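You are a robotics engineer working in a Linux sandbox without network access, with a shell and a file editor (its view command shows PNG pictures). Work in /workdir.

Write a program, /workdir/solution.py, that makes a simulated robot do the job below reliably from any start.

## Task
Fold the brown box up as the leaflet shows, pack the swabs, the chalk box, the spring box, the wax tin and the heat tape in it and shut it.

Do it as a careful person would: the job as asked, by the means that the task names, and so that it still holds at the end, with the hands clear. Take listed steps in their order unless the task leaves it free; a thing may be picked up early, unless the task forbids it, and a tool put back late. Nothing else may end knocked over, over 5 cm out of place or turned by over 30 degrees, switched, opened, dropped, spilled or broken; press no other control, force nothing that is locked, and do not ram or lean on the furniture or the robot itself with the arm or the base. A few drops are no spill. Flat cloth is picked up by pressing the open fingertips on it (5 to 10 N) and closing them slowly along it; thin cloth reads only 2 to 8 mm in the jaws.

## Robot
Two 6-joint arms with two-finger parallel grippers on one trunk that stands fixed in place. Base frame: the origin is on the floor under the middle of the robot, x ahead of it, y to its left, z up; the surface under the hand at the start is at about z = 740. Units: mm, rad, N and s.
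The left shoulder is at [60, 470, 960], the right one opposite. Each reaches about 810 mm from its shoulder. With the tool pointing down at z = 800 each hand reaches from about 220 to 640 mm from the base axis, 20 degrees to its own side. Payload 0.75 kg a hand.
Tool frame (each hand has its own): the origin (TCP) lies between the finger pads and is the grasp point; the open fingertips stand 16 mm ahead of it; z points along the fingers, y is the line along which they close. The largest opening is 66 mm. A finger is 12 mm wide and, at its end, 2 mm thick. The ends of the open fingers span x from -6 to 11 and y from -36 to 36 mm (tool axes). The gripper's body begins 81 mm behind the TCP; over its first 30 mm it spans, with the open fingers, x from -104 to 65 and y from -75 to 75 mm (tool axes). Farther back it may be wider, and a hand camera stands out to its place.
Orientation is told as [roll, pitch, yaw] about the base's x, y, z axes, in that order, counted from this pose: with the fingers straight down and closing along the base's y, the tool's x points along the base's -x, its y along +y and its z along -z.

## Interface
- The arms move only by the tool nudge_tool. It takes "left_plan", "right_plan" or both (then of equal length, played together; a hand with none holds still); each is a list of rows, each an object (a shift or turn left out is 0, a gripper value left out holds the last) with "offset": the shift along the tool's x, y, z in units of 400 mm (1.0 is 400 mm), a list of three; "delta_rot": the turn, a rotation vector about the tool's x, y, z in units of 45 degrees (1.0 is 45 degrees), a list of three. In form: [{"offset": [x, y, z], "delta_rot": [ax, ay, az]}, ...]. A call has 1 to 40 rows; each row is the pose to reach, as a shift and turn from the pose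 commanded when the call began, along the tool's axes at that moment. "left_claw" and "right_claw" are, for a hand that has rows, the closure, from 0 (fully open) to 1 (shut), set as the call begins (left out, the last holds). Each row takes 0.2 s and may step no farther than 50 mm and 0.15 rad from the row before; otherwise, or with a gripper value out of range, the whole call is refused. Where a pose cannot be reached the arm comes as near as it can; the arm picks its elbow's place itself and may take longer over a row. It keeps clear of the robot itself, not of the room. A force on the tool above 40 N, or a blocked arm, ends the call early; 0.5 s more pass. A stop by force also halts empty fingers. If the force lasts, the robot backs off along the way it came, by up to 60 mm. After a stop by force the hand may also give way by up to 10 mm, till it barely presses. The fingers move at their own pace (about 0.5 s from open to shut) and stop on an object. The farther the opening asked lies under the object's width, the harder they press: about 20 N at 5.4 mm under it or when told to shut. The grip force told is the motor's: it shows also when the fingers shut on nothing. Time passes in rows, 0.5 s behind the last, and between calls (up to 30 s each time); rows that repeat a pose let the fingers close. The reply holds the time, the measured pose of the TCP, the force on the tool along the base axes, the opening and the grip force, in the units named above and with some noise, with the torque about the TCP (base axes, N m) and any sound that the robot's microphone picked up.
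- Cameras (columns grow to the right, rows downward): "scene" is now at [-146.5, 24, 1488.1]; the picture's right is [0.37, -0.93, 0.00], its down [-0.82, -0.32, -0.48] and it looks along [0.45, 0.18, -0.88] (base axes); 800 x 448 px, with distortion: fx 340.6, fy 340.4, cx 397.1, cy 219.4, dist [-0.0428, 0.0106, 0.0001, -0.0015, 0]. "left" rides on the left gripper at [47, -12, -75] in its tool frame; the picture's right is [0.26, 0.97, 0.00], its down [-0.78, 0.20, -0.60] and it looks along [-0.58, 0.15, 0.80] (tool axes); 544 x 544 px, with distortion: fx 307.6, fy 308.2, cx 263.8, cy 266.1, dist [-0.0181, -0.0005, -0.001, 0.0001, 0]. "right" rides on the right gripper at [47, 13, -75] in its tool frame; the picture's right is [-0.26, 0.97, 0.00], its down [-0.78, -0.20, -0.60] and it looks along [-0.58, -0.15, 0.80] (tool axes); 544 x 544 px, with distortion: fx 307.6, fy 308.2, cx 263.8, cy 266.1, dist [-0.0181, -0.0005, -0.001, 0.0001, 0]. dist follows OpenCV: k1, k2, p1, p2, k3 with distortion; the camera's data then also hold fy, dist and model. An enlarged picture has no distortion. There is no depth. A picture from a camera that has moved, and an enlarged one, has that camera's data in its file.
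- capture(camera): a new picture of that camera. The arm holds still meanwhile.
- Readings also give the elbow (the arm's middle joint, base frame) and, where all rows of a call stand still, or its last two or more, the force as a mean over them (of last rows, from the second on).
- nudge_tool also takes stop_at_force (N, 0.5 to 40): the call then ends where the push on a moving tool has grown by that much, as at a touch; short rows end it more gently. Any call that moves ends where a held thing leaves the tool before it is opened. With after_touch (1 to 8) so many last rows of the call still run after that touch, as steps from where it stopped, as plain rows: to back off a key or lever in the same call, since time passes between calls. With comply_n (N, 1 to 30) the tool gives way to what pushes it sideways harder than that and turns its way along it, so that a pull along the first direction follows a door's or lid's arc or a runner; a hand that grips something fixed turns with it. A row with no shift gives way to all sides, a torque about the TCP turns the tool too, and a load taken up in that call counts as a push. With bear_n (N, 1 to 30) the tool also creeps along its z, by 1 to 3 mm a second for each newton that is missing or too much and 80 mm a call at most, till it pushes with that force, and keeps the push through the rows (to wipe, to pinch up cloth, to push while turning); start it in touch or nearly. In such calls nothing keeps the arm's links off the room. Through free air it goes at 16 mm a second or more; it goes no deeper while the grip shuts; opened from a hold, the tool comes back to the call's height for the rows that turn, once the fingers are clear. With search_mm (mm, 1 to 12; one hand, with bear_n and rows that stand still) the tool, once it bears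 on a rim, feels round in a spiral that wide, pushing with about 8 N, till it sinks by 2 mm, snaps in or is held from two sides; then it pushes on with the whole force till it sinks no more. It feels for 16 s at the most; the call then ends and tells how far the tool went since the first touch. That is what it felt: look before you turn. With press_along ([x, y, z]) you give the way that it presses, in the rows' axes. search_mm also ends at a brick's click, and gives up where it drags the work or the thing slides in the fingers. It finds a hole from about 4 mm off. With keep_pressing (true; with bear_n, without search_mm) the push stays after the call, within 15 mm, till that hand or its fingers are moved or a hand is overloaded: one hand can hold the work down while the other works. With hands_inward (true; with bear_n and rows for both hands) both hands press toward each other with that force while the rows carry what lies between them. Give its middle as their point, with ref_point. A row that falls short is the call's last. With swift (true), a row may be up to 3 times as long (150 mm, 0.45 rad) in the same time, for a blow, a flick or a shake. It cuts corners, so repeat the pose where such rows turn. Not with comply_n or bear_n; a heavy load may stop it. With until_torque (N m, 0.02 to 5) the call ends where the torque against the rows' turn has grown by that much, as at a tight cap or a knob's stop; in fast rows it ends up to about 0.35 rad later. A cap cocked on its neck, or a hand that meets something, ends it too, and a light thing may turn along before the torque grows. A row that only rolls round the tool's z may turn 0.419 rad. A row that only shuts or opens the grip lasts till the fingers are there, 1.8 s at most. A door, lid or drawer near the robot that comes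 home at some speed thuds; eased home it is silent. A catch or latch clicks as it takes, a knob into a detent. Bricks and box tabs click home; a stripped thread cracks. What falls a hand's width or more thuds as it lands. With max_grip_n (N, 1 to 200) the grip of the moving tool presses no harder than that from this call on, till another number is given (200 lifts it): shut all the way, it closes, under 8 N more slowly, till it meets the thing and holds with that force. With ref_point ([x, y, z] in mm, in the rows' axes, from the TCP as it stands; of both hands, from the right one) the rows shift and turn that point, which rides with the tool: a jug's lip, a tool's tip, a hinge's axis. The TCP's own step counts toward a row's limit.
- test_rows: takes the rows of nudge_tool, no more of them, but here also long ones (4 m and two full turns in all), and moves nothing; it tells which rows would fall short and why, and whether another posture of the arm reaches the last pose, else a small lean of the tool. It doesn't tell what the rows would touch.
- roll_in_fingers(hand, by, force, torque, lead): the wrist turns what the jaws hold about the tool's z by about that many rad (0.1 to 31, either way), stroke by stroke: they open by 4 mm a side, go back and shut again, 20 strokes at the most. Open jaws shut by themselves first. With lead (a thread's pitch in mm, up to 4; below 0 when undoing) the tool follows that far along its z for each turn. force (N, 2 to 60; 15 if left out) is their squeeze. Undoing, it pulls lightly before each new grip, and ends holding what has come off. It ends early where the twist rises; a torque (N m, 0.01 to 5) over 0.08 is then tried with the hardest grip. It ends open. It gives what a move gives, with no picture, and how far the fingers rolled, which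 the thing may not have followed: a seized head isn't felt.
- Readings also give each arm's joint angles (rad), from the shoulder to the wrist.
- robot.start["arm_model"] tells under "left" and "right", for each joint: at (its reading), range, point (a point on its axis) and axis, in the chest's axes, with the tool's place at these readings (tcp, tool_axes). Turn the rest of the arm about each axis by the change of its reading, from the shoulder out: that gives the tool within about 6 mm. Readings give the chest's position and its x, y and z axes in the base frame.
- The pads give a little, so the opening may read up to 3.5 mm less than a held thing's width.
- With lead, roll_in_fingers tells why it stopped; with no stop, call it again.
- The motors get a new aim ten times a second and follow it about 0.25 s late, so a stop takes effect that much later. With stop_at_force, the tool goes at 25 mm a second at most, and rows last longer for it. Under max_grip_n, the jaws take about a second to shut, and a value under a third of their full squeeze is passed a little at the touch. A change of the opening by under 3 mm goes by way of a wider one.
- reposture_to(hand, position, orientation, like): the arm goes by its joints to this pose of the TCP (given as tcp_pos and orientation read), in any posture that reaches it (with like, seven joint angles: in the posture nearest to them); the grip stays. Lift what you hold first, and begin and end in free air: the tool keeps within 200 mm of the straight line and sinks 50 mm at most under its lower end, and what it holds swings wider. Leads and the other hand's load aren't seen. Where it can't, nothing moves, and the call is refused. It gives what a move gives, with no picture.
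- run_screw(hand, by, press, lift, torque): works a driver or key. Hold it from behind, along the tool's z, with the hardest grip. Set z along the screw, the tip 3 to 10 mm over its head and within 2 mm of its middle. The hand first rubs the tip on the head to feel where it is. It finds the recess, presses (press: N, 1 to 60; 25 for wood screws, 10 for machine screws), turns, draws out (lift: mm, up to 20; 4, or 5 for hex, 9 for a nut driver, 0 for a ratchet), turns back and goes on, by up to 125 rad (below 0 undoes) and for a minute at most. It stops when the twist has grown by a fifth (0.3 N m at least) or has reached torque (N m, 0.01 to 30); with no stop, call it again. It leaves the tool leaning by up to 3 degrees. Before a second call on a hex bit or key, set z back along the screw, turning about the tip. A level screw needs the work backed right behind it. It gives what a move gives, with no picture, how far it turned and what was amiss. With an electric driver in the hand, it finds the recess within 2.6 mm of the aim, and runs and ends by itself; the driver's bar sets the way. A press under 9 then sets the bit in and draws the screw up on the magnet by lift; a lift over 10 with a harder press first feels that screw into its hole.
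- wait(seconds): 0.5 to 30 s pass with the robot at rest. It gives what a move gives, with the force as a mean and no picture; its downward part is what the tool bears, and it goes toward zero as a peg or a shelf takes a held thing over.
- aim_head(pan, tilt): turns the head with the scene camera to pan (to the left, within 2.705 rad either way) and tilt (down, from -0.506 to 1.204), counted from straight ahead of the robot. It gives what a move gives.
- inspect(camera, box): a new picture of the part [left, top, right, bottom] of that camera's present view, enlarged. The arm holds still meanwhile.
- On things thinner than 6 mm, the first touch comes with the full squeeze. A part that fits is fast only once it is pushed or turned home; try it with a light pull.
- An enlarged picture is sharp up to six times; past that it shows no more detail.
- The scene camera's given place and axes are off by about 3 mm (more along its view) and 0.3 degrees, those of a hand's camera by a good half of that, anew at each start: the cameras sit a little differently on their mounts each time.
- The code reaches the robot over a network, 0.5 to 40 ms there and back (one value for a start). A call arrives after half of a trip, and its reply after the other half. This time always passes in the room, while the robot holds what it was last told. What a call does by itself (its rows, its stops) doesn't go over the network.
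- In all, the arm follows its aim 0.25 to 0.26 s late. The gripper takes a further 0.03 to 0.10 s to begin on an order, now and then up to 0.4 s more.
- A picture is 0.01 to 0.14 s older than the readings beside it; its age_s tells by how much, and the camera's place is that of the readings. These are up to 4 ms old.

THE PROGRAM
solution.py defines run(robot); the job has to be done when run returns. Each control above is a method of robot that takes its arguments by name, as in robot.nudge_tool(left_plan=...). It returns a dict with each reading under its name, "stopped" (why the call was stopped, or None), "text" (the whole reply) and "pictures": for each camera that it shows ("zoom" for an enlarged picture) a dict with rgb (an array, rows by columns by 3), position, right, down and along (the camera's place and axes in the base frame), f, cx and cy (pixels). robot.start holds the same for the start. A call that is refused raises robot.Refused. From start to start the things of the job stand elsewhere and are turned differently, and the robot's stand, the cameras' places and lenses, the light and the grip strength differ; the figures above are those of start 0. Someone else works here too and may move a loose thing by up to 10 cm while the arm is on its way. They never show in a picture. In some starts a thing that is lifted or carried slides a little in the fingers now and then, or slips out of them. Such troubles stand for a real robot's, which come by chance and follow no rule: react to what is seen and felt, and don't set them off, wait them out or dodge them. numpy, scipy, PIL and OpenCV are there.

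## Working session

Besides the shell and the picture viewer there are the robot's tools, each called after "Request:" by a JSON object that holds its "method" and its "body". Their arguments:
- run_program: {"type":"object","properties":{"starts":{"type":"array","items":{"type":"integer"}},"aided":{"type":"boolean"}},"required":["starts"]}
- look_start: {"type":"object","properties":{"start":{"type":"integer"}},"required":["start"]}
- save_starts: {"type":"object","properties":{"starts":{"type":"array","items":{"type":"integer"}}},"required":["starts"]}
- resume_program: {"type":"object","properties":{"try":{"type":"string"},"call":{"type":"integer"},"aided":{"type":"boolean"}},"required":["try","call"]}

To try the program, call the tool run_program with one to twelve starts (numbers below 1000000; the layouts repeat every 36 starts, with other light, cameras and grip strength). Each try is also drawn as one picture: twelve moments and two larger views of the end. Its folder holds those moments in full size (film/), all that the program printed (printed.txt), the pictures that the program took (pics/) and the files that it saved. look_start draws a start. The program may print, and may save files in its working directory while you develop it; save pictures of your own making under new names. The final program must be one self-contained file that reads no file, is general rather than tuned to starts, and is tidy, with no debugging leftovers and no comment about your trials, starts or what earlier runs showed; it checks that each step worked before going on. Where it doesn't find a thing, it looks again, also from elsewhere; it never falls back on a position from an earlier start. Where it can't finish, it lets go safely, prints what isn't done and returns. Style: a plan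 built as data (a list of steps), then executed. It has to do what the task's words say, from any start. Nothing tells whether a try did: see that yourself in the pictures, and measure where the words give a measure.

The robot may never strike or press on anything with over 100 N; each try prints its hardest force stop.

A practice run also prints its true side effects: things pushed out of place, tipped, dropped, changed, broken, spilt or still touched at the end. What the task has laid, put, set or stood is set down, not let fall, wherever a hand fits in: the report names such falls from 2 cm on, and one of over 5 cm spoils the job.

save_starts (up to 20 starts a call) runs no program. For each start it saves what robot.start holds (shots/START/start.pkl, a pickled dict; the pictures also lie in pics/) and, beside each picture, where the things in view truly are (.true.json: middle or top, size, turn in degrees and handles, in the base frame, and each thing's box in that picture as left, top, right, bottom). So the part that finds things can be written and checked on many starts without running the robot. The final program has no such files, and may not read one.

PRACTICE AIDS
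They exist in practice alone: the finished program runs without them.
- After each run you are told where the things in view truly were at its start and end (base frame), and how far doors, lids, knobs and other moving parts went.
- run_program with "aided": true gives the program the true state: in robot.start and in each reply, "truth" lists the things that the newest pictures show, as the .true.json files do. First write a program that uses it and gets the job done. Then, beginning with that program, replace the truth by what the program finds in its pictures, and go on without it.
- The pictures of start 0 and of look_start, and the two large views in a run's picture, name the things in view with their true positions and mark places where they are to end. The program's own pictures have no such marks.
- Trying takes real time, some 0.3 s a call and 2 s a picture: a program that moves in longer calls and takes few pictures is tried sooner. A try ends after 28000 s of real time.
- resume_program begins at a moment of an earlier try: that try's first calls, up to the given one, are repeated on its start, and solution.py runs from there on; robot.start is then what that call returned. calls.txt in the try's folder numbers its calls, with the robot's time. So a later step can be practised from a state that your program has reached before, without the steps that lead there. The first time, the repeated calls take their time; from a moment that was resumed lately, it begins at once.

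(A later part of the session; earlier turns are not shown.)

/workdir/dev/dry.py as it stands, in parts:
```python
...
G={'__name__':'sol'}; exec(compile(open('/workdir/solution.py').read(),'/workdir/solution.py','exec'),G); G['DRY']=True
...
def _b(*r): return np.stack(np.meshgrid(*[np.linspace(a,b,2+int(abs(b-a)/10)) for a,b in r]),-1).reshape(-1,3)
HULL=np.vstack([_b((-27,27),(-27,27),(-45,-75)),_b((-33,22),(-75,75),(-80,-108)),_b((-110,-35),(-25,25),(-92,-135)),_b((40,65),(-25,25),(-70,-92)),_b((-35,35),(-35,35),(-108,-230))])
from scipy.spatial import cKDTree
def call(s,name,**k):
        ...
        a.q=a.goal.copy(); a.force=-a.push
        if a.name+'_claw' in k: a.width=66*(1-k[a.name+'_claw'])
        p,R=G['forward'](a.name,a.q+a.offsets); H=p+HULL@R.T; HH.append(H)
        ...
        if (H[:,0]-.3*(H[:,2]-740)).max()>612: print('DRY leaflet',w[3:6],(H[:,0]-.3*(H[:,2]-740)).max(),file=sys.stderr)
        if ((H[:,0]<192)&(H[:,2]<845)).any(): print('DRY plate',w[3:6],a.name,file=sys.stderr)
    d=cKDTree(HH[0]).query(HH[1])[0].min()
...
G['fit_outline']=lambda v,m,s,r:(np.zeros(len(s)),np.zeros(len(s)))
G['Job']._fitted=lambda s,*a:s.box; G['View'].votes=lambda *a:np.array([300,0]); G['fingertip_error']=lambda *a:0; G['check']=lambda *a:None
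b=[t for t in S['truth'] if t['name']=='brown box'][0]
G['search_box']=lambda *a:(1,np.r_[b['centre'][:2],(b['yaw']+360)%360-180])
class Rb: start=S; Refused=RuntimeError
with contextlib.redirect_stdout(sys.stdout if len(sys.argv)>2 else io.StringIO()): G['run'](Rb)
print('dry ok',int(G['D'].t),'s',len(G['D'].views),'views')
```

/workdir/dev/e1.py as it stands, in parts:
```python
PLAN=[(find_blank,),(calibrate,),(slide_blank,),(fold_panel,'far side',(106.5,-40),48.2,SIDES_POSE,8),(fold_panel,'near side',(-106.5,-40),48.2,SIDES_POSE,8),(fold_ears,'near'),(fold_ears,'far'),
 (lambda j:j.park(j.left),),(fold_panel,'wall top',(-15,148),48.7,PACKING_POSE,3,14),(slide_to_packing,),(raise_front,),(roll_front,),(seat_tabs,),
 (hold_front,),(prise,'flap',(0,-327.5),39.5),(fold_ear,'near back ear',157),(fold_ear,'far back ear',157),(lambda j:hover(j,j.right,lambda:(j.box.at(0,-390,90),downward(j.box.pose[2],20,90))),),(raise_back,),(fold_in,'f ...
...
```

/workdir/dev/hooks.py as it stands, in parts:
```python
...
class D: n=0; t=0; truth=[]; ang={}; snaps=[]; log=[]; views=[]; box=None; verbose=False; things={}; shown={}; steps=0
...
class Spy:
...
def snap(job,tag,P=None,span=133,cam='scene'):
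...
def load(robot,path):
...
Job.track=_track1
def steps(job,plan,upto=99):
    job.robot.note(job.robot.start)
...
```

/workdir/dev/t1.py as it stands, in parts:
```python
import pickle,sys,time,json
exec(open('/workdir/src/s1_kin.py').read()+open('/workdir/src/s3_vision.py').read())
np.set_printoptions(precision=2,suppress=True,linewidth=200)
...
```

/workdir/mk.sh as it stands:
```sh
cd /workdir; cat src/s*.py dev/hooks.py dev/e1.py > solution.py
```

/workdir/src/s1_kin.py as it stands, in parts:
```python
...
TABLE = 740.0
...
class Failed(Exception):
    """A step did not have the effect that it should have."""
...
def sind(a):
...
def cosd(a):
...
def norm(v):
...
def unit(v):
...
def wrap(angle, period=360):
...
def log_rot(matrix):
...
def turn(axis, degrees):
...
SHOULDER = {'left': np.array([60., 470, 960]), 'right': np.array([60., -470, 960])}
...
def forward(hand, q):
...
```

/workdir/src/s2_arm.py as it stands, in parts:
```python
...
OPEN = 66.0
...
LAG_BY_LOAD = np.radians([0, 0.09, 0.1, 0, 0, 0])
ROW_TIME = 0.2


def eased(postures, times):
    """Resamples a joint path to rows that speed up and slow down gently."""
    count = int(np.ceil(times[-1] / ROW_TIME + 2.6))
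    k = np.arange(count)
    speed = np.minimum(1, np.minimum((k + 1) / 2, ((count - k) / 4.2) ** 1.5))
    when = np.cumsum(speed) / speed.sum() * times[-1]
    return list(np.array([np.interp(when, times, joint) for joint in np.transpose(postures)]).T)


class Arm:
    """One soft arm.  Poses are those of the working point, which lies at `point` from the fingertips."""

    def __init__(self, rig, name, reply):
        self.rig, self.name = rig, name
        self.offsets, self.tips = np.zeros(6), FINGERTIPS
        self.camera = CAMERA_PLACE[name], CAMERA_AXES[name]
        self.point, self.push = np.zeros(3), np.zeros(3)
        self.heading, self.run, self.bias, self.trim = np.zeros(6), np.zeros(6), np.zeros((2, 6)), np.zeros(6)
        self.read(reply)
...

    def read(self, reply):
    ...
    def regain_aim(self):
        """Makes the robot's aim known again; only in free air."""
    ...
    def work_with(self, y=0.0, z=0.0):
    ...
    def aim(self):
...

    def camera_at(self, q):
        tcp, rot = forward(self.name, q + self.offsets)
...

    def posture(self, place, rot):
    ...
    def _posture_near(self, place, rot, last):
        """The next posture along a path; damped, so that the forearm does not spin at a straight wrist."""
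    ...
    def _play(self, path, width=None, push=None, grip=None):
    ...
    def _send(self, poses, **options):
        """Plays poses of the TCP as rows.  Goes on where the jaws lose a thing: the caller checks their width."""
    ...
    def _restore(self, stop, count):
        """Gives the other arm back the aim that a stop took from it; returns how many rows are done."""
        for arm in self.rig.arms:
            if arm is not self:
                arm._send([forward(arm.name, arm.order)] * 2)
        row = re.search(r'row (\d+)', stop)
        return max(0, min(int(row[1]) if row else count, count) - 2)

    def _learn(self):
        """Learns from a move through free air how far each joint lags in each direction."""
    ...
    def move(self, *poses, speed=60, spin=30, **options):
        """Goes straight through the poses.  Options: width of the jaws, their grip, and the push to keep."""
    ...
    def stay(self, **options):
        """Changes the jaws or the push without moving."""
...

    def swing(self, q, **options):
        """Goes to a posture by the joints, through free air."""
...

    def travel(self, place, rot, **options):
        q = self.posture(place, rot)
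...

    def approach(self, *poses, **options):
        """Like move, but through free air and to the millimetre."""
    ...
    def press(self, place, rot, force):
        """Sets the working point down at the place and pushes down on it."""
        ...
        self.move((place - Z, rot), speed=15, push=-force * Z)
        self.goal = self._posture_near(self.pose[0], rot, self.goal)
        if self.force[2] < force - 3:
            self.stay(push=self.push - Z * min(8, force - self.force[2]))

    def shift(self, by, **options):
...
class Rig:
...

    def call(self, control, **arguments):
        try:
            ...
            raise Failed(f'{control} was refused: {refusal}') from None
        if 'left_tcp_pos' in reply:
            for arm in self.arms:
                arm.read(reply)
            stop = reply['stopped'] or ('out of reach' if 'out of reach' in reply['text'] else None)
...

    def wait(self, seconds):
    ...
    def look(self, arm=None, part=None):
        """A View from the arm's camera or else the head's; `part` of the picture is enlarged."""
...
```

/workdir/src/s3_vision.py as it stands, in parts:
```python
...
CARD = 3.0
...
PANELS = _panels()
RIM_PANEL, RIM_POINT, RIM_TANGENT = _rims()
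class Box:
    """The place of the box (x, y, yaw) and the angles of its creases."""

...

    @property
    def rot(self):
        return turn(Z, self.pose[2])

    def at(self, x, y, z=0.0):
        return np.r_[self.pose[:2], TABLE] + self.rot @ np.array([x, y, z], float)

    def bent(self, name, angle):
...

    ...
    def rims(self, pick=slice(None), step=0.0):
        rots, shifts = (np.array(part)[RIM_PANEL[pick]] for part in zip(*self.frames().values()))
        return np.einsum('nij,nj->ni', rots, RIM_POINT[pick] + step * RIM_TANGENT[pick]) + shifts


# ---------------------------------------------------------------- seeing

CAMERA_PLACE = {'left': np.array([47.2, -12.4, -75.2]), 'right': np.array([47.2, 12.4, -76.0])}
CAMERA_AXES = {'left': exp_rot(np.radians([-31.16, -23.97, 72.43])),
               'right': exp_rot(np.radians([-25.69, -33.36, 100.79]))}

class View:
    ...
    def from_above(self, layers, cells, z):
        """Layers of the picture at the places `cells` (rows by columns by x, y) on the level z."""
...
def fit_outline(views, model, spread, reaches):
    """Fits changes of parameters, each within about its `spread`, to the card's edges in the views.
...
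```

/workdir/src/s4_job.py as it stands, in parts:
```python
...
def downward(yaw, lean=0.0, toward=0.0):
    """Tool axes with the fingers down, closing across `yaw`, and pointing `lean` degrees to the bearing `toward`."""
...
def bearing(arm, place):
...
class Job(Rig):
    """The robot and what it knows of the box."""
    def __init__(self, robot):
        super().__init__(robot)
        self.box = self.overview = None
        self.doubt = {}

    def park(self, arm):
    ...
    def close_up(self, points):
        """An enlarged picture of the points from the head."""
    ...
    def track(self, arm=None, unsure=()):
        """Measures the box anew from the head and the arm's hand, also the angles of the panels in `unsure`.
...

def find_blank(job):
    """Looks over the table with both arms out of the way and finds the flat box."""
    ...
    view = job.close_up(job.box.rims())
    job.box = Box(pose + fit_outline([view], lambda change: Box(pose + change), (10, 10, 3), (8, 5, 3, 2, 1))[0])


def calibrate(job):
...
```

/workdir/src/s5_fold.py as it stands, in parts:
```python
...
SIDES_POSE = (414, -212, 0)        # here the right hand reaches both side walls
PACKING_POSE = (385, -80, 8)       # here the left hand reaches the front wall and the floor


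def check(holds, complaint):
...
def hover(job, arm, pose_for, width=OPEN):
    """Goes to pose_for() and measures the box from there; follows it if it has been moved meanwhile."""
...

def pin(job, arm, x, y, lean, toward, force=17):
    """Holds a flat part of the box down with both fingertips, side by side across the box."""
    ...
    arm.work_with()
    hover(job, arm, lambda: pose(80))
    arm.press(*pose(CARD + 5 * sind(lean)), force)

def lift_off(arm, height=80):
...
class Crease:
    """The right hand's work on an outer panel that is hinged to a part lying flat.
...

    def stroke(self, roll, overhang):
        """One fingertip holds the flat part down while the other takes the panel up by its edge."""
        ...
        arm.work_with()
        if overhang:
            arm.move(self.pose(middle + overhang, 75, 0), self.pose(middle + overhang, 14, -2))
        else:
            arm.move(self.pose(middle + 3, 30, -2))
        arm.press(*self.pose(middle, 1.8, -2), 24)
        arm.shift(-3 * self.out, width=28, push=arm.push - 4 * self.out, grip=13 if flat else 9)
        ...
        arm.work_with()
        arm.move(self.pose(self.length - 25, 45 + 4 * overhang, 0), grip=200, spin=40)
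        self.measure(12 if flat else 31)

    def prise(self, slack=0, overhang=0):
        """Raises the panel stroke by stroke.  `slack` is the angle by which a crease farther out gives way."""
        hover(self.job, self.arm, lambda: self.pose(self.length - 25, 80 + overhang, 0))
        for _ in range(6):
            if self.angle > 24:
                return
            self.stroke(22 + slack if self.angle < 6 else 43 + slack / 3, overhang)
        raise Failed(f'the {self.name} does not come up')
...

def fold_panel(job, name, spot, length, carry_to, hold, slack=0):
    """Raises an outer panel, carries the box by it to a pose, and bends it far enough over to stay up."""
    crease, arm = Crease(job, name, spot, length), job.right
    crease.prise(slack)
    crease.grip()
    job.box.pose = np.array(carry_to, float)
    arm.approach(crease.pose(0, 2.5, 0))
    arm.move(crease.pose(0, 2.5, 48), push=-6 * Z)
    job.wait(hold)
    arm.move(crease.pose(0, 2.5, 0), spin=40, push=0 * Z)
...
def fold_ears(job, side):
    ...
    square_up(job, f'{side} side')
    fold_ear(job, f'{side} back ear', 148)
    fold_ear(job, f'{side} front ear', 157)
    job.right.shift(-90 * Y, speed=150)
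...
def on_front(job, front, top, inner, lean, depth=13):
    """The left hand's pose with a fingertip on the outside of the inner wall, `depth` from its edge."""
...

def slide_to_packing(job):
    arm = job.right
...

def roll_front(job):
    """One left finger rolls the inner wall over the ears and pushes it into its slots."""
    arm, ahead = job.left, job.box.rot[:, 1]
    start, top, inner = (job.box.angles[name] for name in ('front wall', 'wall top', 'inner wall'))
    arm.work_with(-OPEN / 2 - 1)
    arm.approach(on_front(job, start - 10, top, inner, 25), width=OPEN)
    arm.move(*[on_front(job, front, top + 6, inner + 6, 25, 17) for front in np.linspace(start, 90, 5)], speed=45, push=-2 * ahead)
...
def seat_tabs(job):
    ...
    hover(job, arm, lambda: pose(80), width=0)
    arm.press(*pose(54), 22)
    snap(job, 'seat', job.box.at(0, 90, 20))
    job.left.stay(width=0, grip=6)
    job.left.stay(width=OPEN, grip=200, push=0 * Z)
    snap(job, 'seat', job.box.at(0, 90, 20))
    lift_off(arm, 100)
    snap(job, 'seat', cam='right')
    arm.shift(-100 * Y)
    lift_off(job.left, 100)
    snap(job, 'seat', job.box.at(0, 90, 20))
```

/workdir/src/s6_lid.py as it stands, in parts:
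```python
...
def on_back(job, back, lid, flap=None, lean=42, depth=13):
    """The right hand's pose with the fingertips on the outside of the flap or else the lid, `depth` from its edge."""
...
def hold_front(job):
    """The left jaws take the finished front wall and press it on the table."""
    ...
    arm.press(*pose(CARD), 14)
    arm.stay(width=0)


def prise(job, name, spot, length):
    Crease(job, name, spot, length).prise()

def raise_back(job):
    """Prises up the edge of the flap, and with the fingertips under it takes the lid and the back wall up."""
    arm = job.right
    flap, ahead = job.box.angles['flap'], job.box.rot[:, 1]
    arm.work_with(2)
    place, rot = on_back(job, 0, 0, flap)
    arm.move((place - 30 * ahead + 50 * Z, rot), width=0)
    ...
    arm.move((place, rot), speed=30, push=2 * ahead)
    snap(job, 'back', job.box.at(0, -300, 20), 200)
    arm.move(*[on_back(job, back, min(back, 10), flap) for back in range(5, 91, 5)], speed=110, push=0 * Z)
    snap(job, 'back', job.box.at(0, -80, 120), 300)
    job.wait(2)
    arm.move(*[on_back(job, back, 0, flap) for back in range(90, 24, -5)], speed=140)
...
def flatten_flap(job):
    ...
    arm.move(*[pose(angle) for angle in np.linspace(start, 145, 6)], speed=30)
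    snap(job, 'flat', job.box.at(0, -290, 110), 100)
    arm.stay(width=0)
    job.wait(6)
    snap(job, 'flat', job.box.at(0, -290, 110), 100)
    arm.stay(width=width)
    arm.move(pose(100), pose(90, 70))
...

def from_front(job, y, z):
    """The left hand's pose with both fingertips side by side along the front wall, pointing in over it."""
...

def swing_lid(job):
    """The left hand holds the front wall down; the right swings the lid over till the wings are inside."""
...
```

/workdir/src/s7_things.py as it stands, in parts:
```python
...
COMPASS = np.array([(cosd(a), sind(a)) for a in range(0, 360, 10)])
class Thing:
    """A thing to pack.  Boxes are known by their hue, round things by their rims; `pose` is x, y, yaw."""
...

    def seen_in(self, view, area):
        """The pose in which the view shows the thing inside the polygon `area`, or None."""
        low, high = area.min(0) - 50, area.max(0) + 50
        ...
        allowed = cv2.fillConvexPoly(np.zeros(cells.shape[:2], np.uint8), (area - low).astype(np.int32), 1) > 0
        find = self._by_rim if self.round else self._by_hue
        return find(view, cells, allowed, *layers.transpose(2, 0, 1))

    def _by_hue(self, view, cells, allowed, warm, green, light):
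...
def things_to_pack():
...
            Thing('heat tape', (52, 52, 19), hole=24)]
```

```bash
cd /workdir && python3 - <<'E'
import re
def edit(f,*pairs):
    s=open(f).read()
    for a,b in zip(pairs[::2],pairs[1::2]):
        assert s.count(a)==1,(f,a,s.count(a)); s=s.replace(a,b)
    open(f,'w').write(s)
open('dev/ed.py','w').write('''def edit(f,*pairs):
    s=open(f).read()
    for a,b in zip(pairs[::2],pairs[1::2]):
        assert s.count(a)==1,(f,a,s.count(a)); s=s.replace(a,b)
    open(f,'w').write(s)
def between(f,a,b,new):
    s=open(f).read(); i=s.index(a); j=len(s) if b is None else s.index(b,i+1)
    open(f,'w').write(s[:i]+new+s[j:])
''')
import sys; sys.path.insert(0,'dev'); from ed import *
edit('src/s2_arm.py','''ROW_TIME = 0.2
''','''ROW_TIME = 0.2


def block(*spans):
    """Points that fill a block."""
    return np.stack(np.meshgrid(*[np.linspace(a, b, 2 + int((b - a) / 22)) for a, b in spans]), -1).reshape(-1, 3)


HULL = np.vstack([block((-1, 9), (-35, 35), (-5, 15)), block((-20, 20), (-52, 52), (-60, -25)),
                  block((-33, 22), (-75, 75), (-108, -80)), block((-110, -35), (-25, 25), (-135, -92)),
                  block((40, 65), (-25, 25), (-92, -70)), block((-35, 35), (-35, 35), (-230, -120))])


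def room_around(points):
    """The least distance of the points from the robot's base plate and from the leaflet."""
    x, y, z = points.T
    return min(np.maximum(x - 192, z - 845).min(), np.maximum(615 + 0.3 * (z - TABLE) - x, y - 110).min())
''','''        self.point, self.push = np.zeros(3), np.zeros(3)
''','''        self.point, self.push, self.load = np.zeros(3), np.zeros(3), np.zeros((0, 3))
''','''    def camera_at(self, q):''','''    def hull_at(self, q):
        tcp, rot = forward(self.name, q + self.offsets)
        return tcp + np.vstack([HULL, self.load]) @ rot.T

    def camera_at(self, q):''','''        if 'left_tcp_pos' in reply:
''','''        if 'left_tcp_pos' in reply:
            self.sounds += ' '.join(re.findall('heard:(.*)', reply['text']))
''')
between('src/s2_arm.py','    def swing(self','    def travel','''    def _way_to(self, q):
        """Postures that lead to q, with the arm raised at the shoulder as far as it takes to keep clear."""
        obstacles, ways = cKDTree(self.rig.obstacles(self)), []

        def room(posture):
            hull = self.hull_at(posture)
            return min(obstacles.query(hull, distance_upper_bound=30)[0].min(), hull[:, 2].min() - TABLE,
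                       room_around(hull) + 15, 30)

        shares = np.linspace(0, 1, 17)
        for rise in np.arange(0, 0.5, 0.08):
            way = self.goal + np.outer(0.5 - cosd(180 * shares) / 2, q - self.goal)
            way[:, 1] -= rise * np.minimum(1, 1.5 * sind(180 * shares))
            rooms = [room(posture) for posture in way]
            if min(rooms) > min(rooms[0], rooms[-1]) - 4:
                return way
            ways.append((min(rooms), way))
        return max(ways, key=lambda option: option[0])[1]

    def swing(self, q, **options):
        """Goes to a posture by the joints, through free air."""
        if self.lost:
            self.regain_aim()
        way = self._way_to(q)
        poses = [forward(self.name, posture) for posture in way]
        times = [max(norm(b[0] - a[0]) / 220, norm(log_rot(a[1].T @ b[1])) / 0.68, np.abs(step).max() / 0.8, 1e-4)
                 for a, b, step in zip(poses, poses[1:], np.diff(way, axis=0))]
        self.trim = np.zeros(6)
        self._play(eased(way, np.cumsum([0] + times)), push=0 * Z, **options)
        self._learn()

''')
edit('src/s2_arm.py','''        self.goal = self._posture_near(self.pose[0], rot, self.goal)
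        if self.force[2] < force - 3:
            self.stay(push=self.push - Z * min(8, force - self.force[2]))
''','''        self.accept_place()
        if self.force[2] < force - 3:
            self.stay(push=self.push - Z * min(8, force - self.force[2]))

    def accept_place(self):
        """Takes the place where the working point has been stopped as its aim."""
        self.goal = self._posture_near(self.pose[0], self.aim[1], self.goal)
''')
edit('src/s3_vision.py','''        return np.einsum('nij,nj->ni', rots, RIM_POINT[pick] + step * RIM_TANGENT[pick]) + shifts
''','''        return np.einsum('nij,nj->ni', rots, RIM_POINT[pick] + step * RIM_TANGENT[pick]) + shifts

    def surface(self):
        """Points all over the panels."""
        rims = self.rims()
        middles = np.array([rims[RIM_PANEL == panel].mean(0) for panel in range(len(PANELS))])[RIM_PANEL]
        return np.vstack([rims[1::2]] + [(rims + share * (middles - rims))[1::6] for share in (0.3, 0.6, 0.9)])
''')
edit('src/s4_job.py','''        self.box = self.overview = None
        self.doubt = {}
''','''        self.box = self.overview = self.table = None
        self.things, self.doubt = things_to_pack(), {}

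    def obstacles(self, arm):
        """Points on all that the arm must keep clear of."""
        other = self.left if arm is self.right else self.right
        return np.vstack([other.hull_at(other.q)] + ([self.box.surface()] if self.box else [])
                         + [thing.outline(z=thing.height) for thing in self.things.values() if thing.pose is not None])
''','''    job.box = Box(pose + fit_outline([view], lambda change: Box(pose + change), (10, 10, 3), (8, 5, 3, 2, 1))[0])
''','''    job.box = Box(pose + fit_outline([view], lambda change: Box(pose + change), (10, 10, 3), (8, 5, 3, 2, 1))[0])
    job.table = table_outline(job.overview)
''','''def find_blank(job):''','''def table_outline(view):
    """The outline of the part of the table top that the arms can reach."""
    cells = np.stack(np.meshgrid(np.arange(200, 760, 4), np.arange(-600, 500, 4)), -1)
    bare = view.from_above(view.table & (view.light > 0.62) | view.card, cells, TABLE) > 0.5
    _, blobs = cv2.connectedComponents(cv2.morphologyEx(bare.astype(np.uint8), cv2.MORPH_OPEN, np.ones((9, 9))))
    largest = 1 + np.argmax(np.bincount(blobs.ravel())[1:])
    return cv2.convexHull(cells[blobs == largest].astype(np.float32))[:, 0]


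def find_blank(job):''')
edit('src/s7_things.py','''    return [Thing('swabs', (85, 34, 20), hues=(90, 150)), Thing('chalk box', (62, 40, 18), hues=(14.5, 45)),
            Thing('spring box', (55, 40, 20), hues=(-45, -10)), Thing('wax tin', (50, 50, 20)),
            Thing('heat tape', (52, 52, 19), hole=24)]
''','''    things = (Thing('swabs', (85, 34, 20), hues=(90, 150)), Thing('chalk box', (62, 40, 18), hues=(14.5, 45)),
              Thing('spring box', (55, 40, 20), hues=(-45, -10)), Thing('wax tin', (50, 50, 20)),
              Thing('heat tape', (52, 52, 19), hole=24))
    return {thing.name: thing for thing in things}


def survey(job):
    """Views of the whole table: first from the head, then from the left hand at several places."""
    for arm in job.arms:
        job.park(arm)
    for right, left in ((-150, 400), (-560, 0)):
        yield job.close_up(block((250, 720), (right, left), (TABLE, TABLE)))
    for y in (300, 120, -20):
        place = np.array([370, y, TABLE + 210])
        job.left.travel(place, downward(bearing(job.left, place)), width=OPEN)
        yield job.look(job.left)


def find_things(job, *names):
    """Searches the table for the things."""
    missing = [job.things[name] for name in names]
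    for view in survey(job):
        missing = [thing for thing in missing if not thing.find(view, job.table)]
        if not missing:
            return
    raise Failed(f'the {missing[0].name} is nowhere to be seen')


def spot_nearby(job, arm, thing):
    """Looks for the thing about where it was, from the hand and else from the head."""
    area = thing.pose[:2] + 120 * COMPASS
    return (thing.find(job.look(arm), area)
            or thing.find(job.close_up(np.c_[area, np.full(len(area), TABLE)]), area))


# ---------------------------------------------------------------- carrying the things

SLOTS = {'swabs': (-5, 22, -82), 'chalk box': (56, 31, 0), 'spring box': (-48, -49, -90), 'wax tin': (36, -48, -75),
         'heat tape': (-60, 25, 0)}
GRIPS = [(tilt, roll, flip) for tilt in (0, 12, 22, 30, 37) for roll in (0, -10, 10) for flip in (0, 180)]
GRIP_DEPTH = 7


def holding(pose, grip, up=0, back=0):
    """The hand's pose with this grip on a thing at the pose; or `up` above it, or `back` along the fingers."""
    (x, y, yaw), (tilt, roll, flip) = pose, grip
    rot = turn(Z, yaw) @ turn(X, roll) @ downward(flip, tilt)
    return (x, y, TABLE + 11 + tilt / 25 + abs(roll) / 2.5 + up) - back * rot[:, 2], rot


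def effort(arm, pose, grip):
    """How hard it is for the arm to take a thing from the pose or to set it down there."""
    postures = []
    for up in (70, 0):
        postures.append(arm.posture(*holding(pose, grip, up)))
        if postures[-1] is None:
            return np.inf
    high, low = postures
    cramp = max(0, 10 - room_around(arm.hull_at(low))) / 4
    return np.exp(6 * (0.7 - high[2])) + (low[5] / 2.4) ** 6 + low[3] ** 4 / 4 + cramp


def plan_carry(job, thing, goals, steepest):
    """The easiest arm, grip and turn of the grip about the thing that take it to one of the goals, and that goal."""
    best = (9, None)
    for arm in job.arms:
        arm.work_with(z=-GRIP_DEPTH)
        for grip in (grip for grip in GRIPS if grip[0] <= steepest):
            cost, twist = min((effort(arm, thing.pose + twist * Z, grip), twist)
                              for twist in range(0, 360, 15 if thing.round else 180))
            cost += grip[0] / 25 + abs(grip[1]) / 3
            for price, goal in goals:
                if cost + price < best[0]:
                    best = min(best, (cost + price + effort(arm, goal, grip), (arm, grip, twist, goal)), key=lambda b: b[0])
    return best[1]


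def free_places(job, thing, taken):
    """Poses on the table with room for the thing and the fingers, priced by their distance from the left arm."""
    others = np.vstack([other.outline() for other in job.things.values() if other is not thing])
    taken, places = cKDTree(np.vstack([taken, others])[:, :2]), []
    for x in range(290, 600, 15):
        for y in range(-50, 330, 15):
            for yaw in (bearing(job.left, (x, y, 0)), 0):
                outline = thing.outline((x, y, yaw))[:, :2]
                room = min(taken.query(outline)[0].min(), 45)
                if room > 26 and min(cv2.pointPolygonTest(job.table, tuple(point), True) for point in outline[::2]) > 18:
                    places.append((norm((x, y) - SHOULDER['left'][:2]) / 150 - room / 25, (x, y, yaw)))
    return sorted(places)


def take(job, thing, goals, steepest):
    """Picks the thing up with a grip that suits one of the goals.  Returns arm, grip and goal, or None if none does."""
    for _ in range(4):
        plan, before = plan_carry(job, thing, goals, steepest), thing.pose
        if not plan:
            return None
        arm, grip, twist, goal = plan
        job.park(job.left if arm is job.right else job.right)
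        arm.travel(*holding(thing.pose + twist * Z, grip, back=75), width=OPEN)
        if not spot_nearby(job, arm, thing):
            find_things(job, thing.name)
        elif norm(thing.pose - before) < 18:
            pose = thing.pose + twist * Z
            arm.approach(holding(pose, grip, back=25), holding(pose, grip), width=thing.width + 16, speed=70)
            arm.stay(width=0)
            tcp, rot = forward(arm.name, arm.q + arm.offsets)
            if not abs(arm.width - thing.width) < 6:
                arm.stay(width=OPEN)
            arm.move(holding(pose, grip, up=65), speed=80)
            if abs(arm.width - thing.width) < 6:
                arm.load, thing.pose = (thing.outline() - tcp) @ rot, None
                return arm, grip, goal
    raise Failed(f'the {thing.name} cannot be picked up')


def set_down(job, thing, arm, grip, pose, level):
    """Lowers the held thing onto a surface `level` above the table, lets go and looks where it lies."""
    check(abs(arm.width - thing.width) < 6, f'the {thing.name} has slipped from the fingers')
    arm.approach(holding(pose, grip, up=65), holding(pose, grip, up=level + 24))
    arm.move(holding(pose, grip, up=level - 1.5), speed=30, push=-2 * Z)
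    held = abs(arm.width - thing.width) < 6
    arm.stay(width=thing.width + 9)
    arm.load, thing.pose = arm.load[:0], np.array(pose, float)
    arm.move(holding(pose, grip, up=8, back=70), speed=80, push=0 * Z)
    check(held, f'the {thing.name} has slipped from the fingers')


def put_aside(job, thing, taken):
    """Moves the thing to a free place on the table, as near to the left arm as may be."""
    plan = take(job, thing, free_places(job, thing, taken), 37)
    check(plan, f'there is no way to move the {thing.name}')
    arm, grip, goal = plan
    arm.travel(*holding(goal, grip, up=65))
    set_down(job, thing, arm, grip, goal, 0)


def swept_area(job):
    """Points on the table that the box and the left fingers will pass over while it is folded."""
    stations = [job.box.pose, (*SIDES_POSE[:2], job.box.pose[2]), SIDES_POSE, job.packing_pose - 105 * Y]
    points = [Box(pose).rims()[::4] for a, b in zip(stations, stations[1:]) for pose in np.linspace(a, b, 9)]
    return np.vstack(points + [block((330, 500), (-20, 40), (0, 0))])


def clear_space(job):
    """Moves those things aside that lie where the box is to be folded."""
    find_things(job, *job.things)
    taken = swept_area(job)
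    near = cKDTree(taken[:, :2])
    for _ in range(3):
        in_way = [thing for thing in job.things.values() if near.query(thing.outline()[:, :2])[0].min() < 15]
        if not in_way:
            return
        for thing in sorted(in_way, key=lambda thing: -thing.pose[1]):
            put_aside(job, thing, taken)
        find_things(job, *job.things)
    raise Failed('things lie in the way')


def pack(job, name):
    """Sets the thing into its slot in the box; first nearer on the table, if no one grip suits both places."""
    thing, (x, y, yaw) = job.things[name], SLOTS[name]

    def slot(twist):
        return np.r_[job.box.at(x, y)[:2], job.box.pose[2] + yaw + twist]

    if thing.pose is None:
        find_things(job, name)
    for _ in range(3):
        plan = take(job, thing, [(0, slot(0)), (0, slot(180))], 22)
        if plan:
            break
        put_aside(job, thing, job.box.surface())
    check(plan, f'there is no way to pack the {name}')
    arm, grip, twist = *plan[:2], plan[2][2] - slot(0)[2]
    hover(job, arm, lambda: holding(slot(twist), grip, up=70), width=None)
    set_down(job, thing, arm, grip, slot(twist), CARD)
    if not spot_nearby(job, arm, thing):
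        find_things(job, name)
    check(norm(thing.pose[:2] - slot(0)[:2]) < 14, f'the {name} does not lie in its place')
''','''    def seen_in(self, view, area):
        """The pose in which the view shows the thing inside the polygon `area`, or None."""''','''    def find(self, view, area):
        """Takes the pose in which the view shows the thing inside the polygon `area`; tells whether it does."""''',
'''        find = self._by_rim if self.round else self._by_hue
        return find(view, cells, allowed, *layers.transpose(2, 0, 1))
''','''        pose = (self._by_rim if self.round else self._by_hue)(view, cells, allowed, *layers.transpose(2, 0, 1))
        if pose is not None:
            yaw = 0 if self.pose is None else self.pose[2]
            self.pose = np.r_[pose[:2], yaw + (0 if self.round else wrap(pose[2] - yaw, 180))]
        return pose is not None
''')
# folding
f='src/s5_fold.py'
edit(f,'''PACKING_POSE = (385, -80, 8)       # here the left hand reaches the front wall and the floor
''','','def stroke(self, roll, overhang):','def stroke(self, roll):','''        if overhang:
            arm.move(self.pose(middle + overhang, 75, 0), self.pose(middle + overhang, 14, -2))
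        else:
            arm.move(self.pose(middle + 3, 30, -2))
''','''        arm.move(self.pose(middle + 3, 30, -2))
''','45 + 4 * overhang','55','def prise(self, slack=0, overhang=0):','def prise(self, enough, slack=0):','80 + overhang','80','self.angle > 24','self.angle > enough',
'''def fold_panel(job, name, spot, length, carry_to, hold, slack=0):
    """Raises an outer panel, carries the box by it to a pose, and bends it far enough over to stay up."""
    crease, arm = Crease(job, name, spot, length), job.right
    crease.prise(slack)
    crease.grip()
    job.box.pose = np.array(carry_to, float)''','''def fold_side(job, name):
    """Raises a side wall, draws the box straight by it, and bends it far enough over to stay up."""
    crease, arm = Crease(job, name, (PANELS[name][1][0], -40), 48.2), job.right
    crease.prise(24)
    crease.grip()
    job.box.pose = np.array(SIDES_POSE, float)''','job.wait(hold)','job.wait(8)',"ear', 148)","ear', 157)")
between(f,'def slide_to_packing','def roll_front','''def slide_box(job, pose):
    """The right hand, which holds the floor down, slides the box to the pose."""
    arm = job.right
    for _ in range(3):
        before, (place, rot) = job.box, arm.aim
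        if norm(pose - before.pose) < 10:
            return
        job.box = Box(pose, before.angles)
        spin = job.box.rot @ before.rot.T
        goal = job.box.at(0, 0) + spin @ (place - before.at(0, 0))
        arm.move((goal, spin @ rot), push=arm.push * Z + 4.5 * unit(goal - place))
        arm.accept_place()
        arm.stay(push=arm.push * Z)
        job.track()
    check(norm(pose - job.box.pose) < 20, 'the box does not slide to its place')


def raise_front(job):
    """Prises up the edge of the inner wall; the shut left fingers go under it and take the front wall up."""
    arm = job.left
    job.park(arm)
    Crease(job, 'wall top', (-15, 148), 48.7).prise(14, slack=16)
    pin(job, job.right, 0, -40, 25, 90, force=20)
    slide_box(job, job.packing_pose - 160 * Y)
    top, inner = job.box.angles['wall top'], job.box.angles['inner wall']
    arm.work_with(-2)
    hover(job, arm, lambda: (job.box.at(0, 230, 70), on_front(job, 0, 0, 0, 42)[1]), width=0)
    place, rot = on_front(job, 0, top, inner, 42)
    arm.approach((place + 25 * job.box.rot[:, 1], rot))
    arm.move((place, rot), speed=30, push=-4 * job.box.rot[:, 1])
    arm.move(*[on_front(job, front, top + 6, inner + 6, 42) for front in range(10, 91, 10)], speed=45)
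    job.wait(2)
    arm.move(*[on_front(job, front, top, inner, 36) for front in (70, 50, 35)], speed=80, push=0 * Z)
    job.box.angles['front wall'] = 48
    job.track(arm, ('front wall', 'wall top'))
    arm.shift(170 * Y + 40 * Z, speed=150)
    check(job.box.angles['front wall'] > 30, 'the front wall does not stay up')


''')
edit(f,'''    arm, ahead = job.left, job.box.rot[:, 1]
    start, top, inner = (job.box.angles[name] for name in ('front wall', 'wall top', 'inner wall'))
    arm.work_with(-OPEN / 2 - 1)
''','''    slide_box(job, job.packing_pose)
    arm, ahead = job.left, job.box.rot[:, 1]
    start, top, inner = (job.box.angles[name] for name in ('front wall', 'wall top', 'inner wall'))
    arm.work_with(-OPEN / 2 - 1)
    hover(job, arm, lambda: (job.box.at(0, 190, 100), on_front(job, 0, 0, 0, 25)[1]))
''')
between(f,"    arm.press(*pose(54), 22)",None,'''    arm.press(*pose(54), 22)
    job.left.stay(width=0, grip=6)
    job.left.stay(width=OPEN, grip=200, push=0 * Z)
    lift_off(arm, 100)
    arm.shift(-130 * Y, speed=120)
    lift_off(job.left, 100)
    check(job.sounds.count('click') >= 2, 'the tabs have not clicked home')
    job.box.angles.update({'wall top': 82, 'inner wall': 98, 'near side': 89, 'far side': 89})
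''')
f='src/s6_lid.py'
between(f,'def prise(job','def raise_back','')
edit(f,'''    arm = job.right
    flap, ahead =''','''    arm = job.right
    hold_front(job)
    Crease(job, 'flap', (0, -327.5), 39.5).prise(20)
    flap, ahead =''',"    snap(job, 'back', job.box.at(0, -300, 20), 200)\n","","    snap(job, 'back', job.box.at(0, -80, 120), 300)\n","",
'''    snap(job, 'flat', job.box.at(0, -290, 110), 100)
    arm.stay(width=0)
    job.wait(6)
    snap(job, 'flat', job.box.at(0, -290, 110), 100)
''','''    arm.stay(width=0)
    job.wait(2)
''','''def from_front''','''def release_front(job):
    """The left hand lets go of the front wall."""
    arm = job.left
    arm.accept_place()
    arm.stay(push=0 * Z)
    arm.stay(width=40)
    lift_off(arm, 100)


def from_front''')
between(f,'def swing_lid',None,'''def shut_lid(job):
    """The right hand swings the lid over and presses it home; the left holds the box till the wings are inside."""
    arm, other = job.right, job.left
    other.work_with()
    hover(job, other, lambda: from_front(job, 110, 100))
    back, lid = job.box.angles['back wall'], job.box.angles['lid']

    def on_lid(total):
        bend = max(total - 90, lid + np.clip((total - back - lid) / 3, 0, 20))
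        return on_back(job, total - bend, bend, lean=np.clip(104 - total, 42, 40 + total), depth=25)

    other.press(*from_front(job, 86, 54), 24)
    other.stay(push=-13 * Z)
    arm.work_with(2)
    place, rot = on_lid(back + lid - 8)
    arm.travel(place - 90 * job.box.rot[:, 1] + 30 * Z, rot, width=0)
    arm.approach((place, rot))
    arm.move(*[on_lid(total) for total in np.linspace(back + lid, 147, 20)], speed=110)
    other.move(from_front(job, 92, 62), from_front(job, 140, 100), push=0 * Z)
    arm.move(*[on_lid(total) for total in (155, 164, 170, 175, 181)], speed=35)
    job.wait(8)
    arm.move(on_lid(170), on_lid(150))
    job.box.angles.update({'back wall': 90, 'lid': 90, 'near wing': 88, 'far wing': 88})
    job.park(arm)
    job.track(other, ('lid',))
    check(job.box.angles['lid'] > 84, 'the lid does not stay shut')
    job.park(other)
''')
edit('src/s4_job.py','''    def obstacles(self''','''    @property
    def packing_pose(self):
        """Where the left hand reaches all over the box."""
        inward = max(0, self.table[:, 0].min() - 280)
        return np.array([372 + inward, -42 + 0.6 * inward, 0])

    def obstacles(self''')
open('dev/e1.py','w').write('''PLAN=[(find_blank,),(calibrate,),(clear_space,),(slide_blank,),(fold_side,'far side'),(fold_side,'near side'),(fold_ears,'near'),(fold_ears,'far'),
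 (raise_front,),(roll_front,),(seat_tabs,),(raise_back,),(fold_in,'far wing',(132,-293),102,147),(fold_in,'near wing',(-132,-293),75,147),(fold_in,'flap',(50,-345),50,140),(flatten_flap,),(release_front,),
 *[(pack,n) for n in SLOTS],(shut_lid,)]
def run(robot):
    job=Job(Spy(robot)); D.verbose=1
    steps(job,PLAN)
''')
edit('dev/hooks.py','def steps(job','''_find0=Thing.find
def _find1(t,v,area):
    r=_find0(t,v,area); T=D.things.get(t.name)
    print(D.n,'find',t.name,v.camera,r and t.pose,'%.2f'%t.score,T and (T['centre'],T['yaw'],T['tilt']))
    return r
Thing.find=_find1
def steps(job''')
edit('dev/dry.py',"G['check']=lambda *a:None","""G['check']=lambda *a:None
TT={t['name']:t for t in S['truth']}
def find(t,v,a):
    if t.pose is None: t.pose=np.r_[TT[t.name]['centre'][:2],TT[t.name]['yaw']] if t.name in TT else np.array([640.,230,0])
    return True
G['Thing'].find=find
_pc=G['plan_carry']
def pc(job,t,*a):
    r=_pc(job,t,*a); HELD[0]=t.width; print('PLAN',t.name,t.pose,r and (r[0].name,r[1],np.round(r[3]))); return r
G['plan_carry']=pc; HELD=[0]""","a.width=66*(1-k[a.name+'_claw'])","a.width=66*(1-k[a.name+'_claw']) or (HELD[0] if any(x.startswith('take') for x in w) else 0)")
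E
sh mk.sh; time python3 dev/dry.py 23 v 2>&1 | grep -E "FAILED|dry|DRY|Error|PLAN|line"
```

```text
PLAN wax tin [440.  73. 112.] ('left', (0, 0, 0), array([290., 325., -32.]))
PLAN heat tape [288.  33.  78.] ('left', (0, 0, 0), array([290., 220., -47.]))
  File "/workdir/dev/dry.py", line 38, in <module>
  File "/workdir/solution.py", line 1644, in run
    steps(job,PLAN)
  File "/workdir/solution.py", line 1636, in steps
  File "/workdir/solution.py", line 1011, in fold_side
  File "/workdir/solution.py", line 983, in prise
NameError: name 'overhang' is not defined
real	0m4.269s
user	0m4.330s
sys	0m0.276s
```

```bash
cd /workdir && sed -i 's/43 + slack \/ 3, overhang)/43 + slack \/ 3)/' src/s5_fold.py; sh mk.sh; time python3 dev/dry.py 23 v 2>&1 | grep -E "FAILED|dry|DRY|Error|PLAN|line"
```

```text
DRY plate ['move+13', 'approach+2', 'grip+10'] right
PLAN wax tin [440.  73. 112.] ('left', (0, 0, 0), array([290., 325., -32.]))
PLAN heat tape [288.  33.  78.] ('left', (0, 0, 0), array([290., 220., -47.]))
0 268 grip+10 r e [0. 0. 0.] z3.0DRY plate ['stay+2', 'grip+12', 'fold_side+4'] right
0 565 roll_front+8 l e [0. 0. 0.] z76.7 w 66.0 F DRY hands ['move+13', 'roll_front+9', 'steps+3'] 18.01806257565663
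DRY hands ['move+13', 'roll_front+11', 'steps+3'] 20.860188956679902
DRY hands ['stay+2', 'roll_front+12', 'steps+3'] 20.860188956679902
DRY hands ['move+13', 'approach+2', 'press+2'] 22.285959073379413
DRY plate ['move+13', 'press+3', 'seat_tabs+10'] right
DRY hands ['move+13', 'press+3', 'seat_tabs+10'] 22.235581203143624
DRY plate ['stay+2', 'press+6', 'seat_tabs+10'] right
DRY hands ['stay+2', 'press+6', 'seat_tabs+10'] 22.235581203143624
DRY plate ['stay+2', 'seat_tabs+11', 'steps+3'] right
DRY hands ['stay+2', 'seat_tabs+11', 'steps+3'] 22.235581203143624
DRY plate ['stay+2', 'seat_tabs+12', 'steps+3'] right
DRY hands ['stay+2', 'seat_tabs+12', 'steps+3'] 22.235581203143624
PLAN swabs [480. 182. 115.] ('left', (0, 0, 0), array([367.,  -6., -82.]))
PLAN chalk box [ 384.  276. -116.] ('left', (12, 0, 0), array([428.,   3.,   0.]))
PLAN spring box [ 562.   44. -142.] None
PLAN spring box [ 562.   44. -142.] None
  File "/workdir/dev/dry.py", line 38, in <module>
  File "/workdir/solution.py", line 1644, in run
    steps(job,PLAN)
  File "/workdir/solution.py", line 1636, in steps
  File "/workdir/solution.py", line 1539, in pack
  File "/workdir/solution.py", line 1499, in put_aside
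TypeError: cannot unpack non-iterable NoneType object
real	0m17.136s
user	0m16.411s
sys	0m1.498s
```

```bash
cd /workdir && python3 - <<'E'
import sys; sys.path.insert(0,'dev'); from ed import *
f='src/s7_things.py'
between(f,'GRIPS = ','def take(','''GRIPS = [(tilt, flip) for tilt in (0, 12, 22, 30, 37) for flip in (0, 180)]
GRIP_DEPTH = 7


def holding(pose, grip, up=0, back=0):
    """The hand's pose with this grip on a thing at the pose; or `up` above it, or `back` along the fingers."""
    (x, y, yaw), (tilt, flip) = pose, grip
    rot = downward(yaw + flip, tilt, yaw)
    return (x, y, TABLE + 11 + tilt / 25 + up) - back * rot[:, 2], rot


def effort(arm, pose, grip, walls=None):
    """How hard it is for the arm to take a thing from the pose or to set it down there."""
    low = arm.posture(*holding(pose, grip))
    high = None if low is None else arm.posture(*holding(pose, grip, up=70))
    if high is None:
        return np.inf
    hull = arm.hull_at(low)
    room = min(room_around(hull), walls.query(hull)[0].min() - 12 if walls else 10)
    return np.exp(6 * (0.7 - high[2])) + (low[5] / 2.4) ** 6 + low[3] ** 4 / 4 + max(0, 10 - room) / 2


def plan_carry(job, thing, goals, into_box):
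    """The easiest arm, grip and turn of the grip about the thing that take it to one of the goals, and that goal."""
    best, plan, walls = 9, None, cKDTree(job.box.surface())
    for arm in job.arms:
        arm.work_with(z=-GRIP_DEPTH)
        for grip in GRIPS[:6] if into_box else GRIPS:
            cost, twist = min((effort(arm, thing.pose + twist * Z, grip, walls) + grip[0] / 25, twist)
                              for twist in range(0, 360, 15 if thing.round else 180))
            for price, goal in goals:
                total = cost + price + (cost + price < best and effort(arm, goal, grip, None if into_box else walls))
                if total < best:
                    best, plan = total, (arm, grip, twist, goal)
    return plan


def free_places(job, thing, taken, sliding=False):
    """Poses on the table with room for the thing and the fingers, each with a price for being far or cramped."""
    others = [other.outline() for other in job.things.values() if other is not thing]
    taken, places = cKDTree(np.vstack([taken, *others])[:, :2]), []
    for spot in block((290, 600), (-150, 330), (0, 0))[::2]:
        arm = min(job.arms, key=lambda arm: norm(spot - SHOULDER[arm.name]))
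        for yaw in [thing.pose[2]] if sliding else (bearing(arm, spot), 0):
            outline = thing.outline(spot + yaw * Z)[:, :2]
            room = min(taken.query(outline)[0].min(), 45)
            if room > 26 and min(cv2.pointPolygonTest(job.table, tuple(point), True) for point in outline[::2]) > 18:
                way = np.linspace(thing.outline()[:, :2], outline, 12)[1:]
                if not sliding or taken.query(way)[0].min() > 4:
                    places.append((norm((spot - SHOULDER[arm.name])[:2]) / 150 - room / 25, (*spot[:2], yaw)))
    return sorted(places)


''')
edit(f,'def take(job, thing, goals, steepest)','def take(job, thing, goals, into_box=False)','plan_carry(job, thing, goals, steepest)','plan_carry(job, thing, goals, into_box)','slot(180))], 22)','slot(180))], into_box=True)')
between(f,'def put_aside','def clear_space','''def draw_nearer(job, thing):
    """Slides a thing that no grip reaches toward an arm, with the fingertips on its top."""
    arm = min(job.arms, key=lambda arm: norm((thing.pose - SHOULDER[arm.name])[:2]))
    places = [pose for _, pose in free_places(job, thing, job.box.surface(), sliding=True) if norm(pose - thing.pose) < 130]
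    check(places, f'there is no way to move the {thing.name}')
    heading, before = bearing(arm, thing.pose), thing.pose
    rot = downward(heading, 40, heading)
    job.park(job.other(arm))
    arm.work_with()
    arm.travel(np.r_[before[:2], TABLE + 30] - 60 * rot[:, 2], rot, width=OPEN)
    if spot_nearby(job, arm, thing) and norm(thing.pose - before) < 18:
        way = (places[0] - thing.pose) * (1, 1, 0)
        arm.stay(width=14)
        arm.press(np.r_[thing.pose[:2], TABLE + thing.height + 3], rot, 6)
        arm.shift(way, push=arm.push + 2 * unit(way), speed=45)
        arm.accept_place()
        lift_off(arm)
    find_things(job, thing.name)


def put_aside(job, thing, taken):
    """Moves the thing to a free place on the table that is easy to reach."""
    plan = take(job, thing, free_places(job, thing, taken))
    if not plan:
        return draw_nearer(job, thing)
    arm, grip, goal = plan
    arm.travel(*holding(goal, grip, up=65))
    set_down(job, thing, arm, grip, goal, 0)


def swept_area(job):
    """Points on the table that the box and the left fingers will pass over while it is folded."""
    stations, (x, y, _) = [job.box.pose, (*SIDES_POSE[:2], job.box.pose[2]), SIDES_POSE], job.packing_pose
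    points = [Box(pose).rims()[::4] for a, b in zip(stations, stations[1:]) for pose in np.linspace(a, b, 9)]
    return np.vstack(points + [block((x - 130, x + 140), (-300, y + 115), (0, 0))])


''')
edit(f,'job.park(job.left if arm is job.right else job.right)','job.park(job.other(arm))')
edit('src/s4_job.py','other = self.left if arm is self.right else self.right','other = self.other(arm)','[372 + inward, -42','[378 + inward, -38','min() - 280','min() - 285')
edit('src/s2_arm.py','    def call(self, control','''    def other(self, arm):
        return self.left if arm is self.right else self.right

    def call(self, control''','''        for arm in self.rig.arms:
            if arm is not self:
                arm._send([forward(arm.name, arm.order)] * 2)
''','''        other = self.rig.other(self)
        other._send([forward(other.name, other.order)] * 2)
''')
edit('src/s5_fold.py','toward, force=17):','toward, force=17, width=OPEN):','hover(job, arm, lambda: pose(80))\n    arm.press(*pose(CARD','hover(job, arm, lambda: pose(80), width)\n    arm.press(*pose(CARD','0, -40, 25, 90, force=20)','0, -62, 35, 90, force=20, width=36)')
edit('dev/dry.py',"HULL=np.vstack","HULL0=np.vstack","p+HULL@","p+HULL0@","if d<25","if d<20","(H[:,0]<192)&(H[:,2]<845)","(H[:,0]<188)&(H[:,2]<843)")
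E
sh mk.sh; time python3 dev/dry.py 23 v 2>&1 | grep -oE "(FAILED|dry|DRY|\w*Error|PLAN|line).*"
```

```text
PLAN wax tin [440.  73. 112.] ('left', (0, 0), array([290., 330., -31.]))
PLAN spring box [ 562.   44. -142.] None
PLAN heat tape [288.  33.  78.] ('left', (0, 0), array([290., 221., -47.]))
PLAN spring box [ 562.   44. -142.] None
PLAN spring box [ 562.   44. -142.] None
FAILED 2 clear_space things lie in the way
dry ok 207 s 27 views
real	0m4.245s
user	0m4.388s
sys	0m0.213s
```

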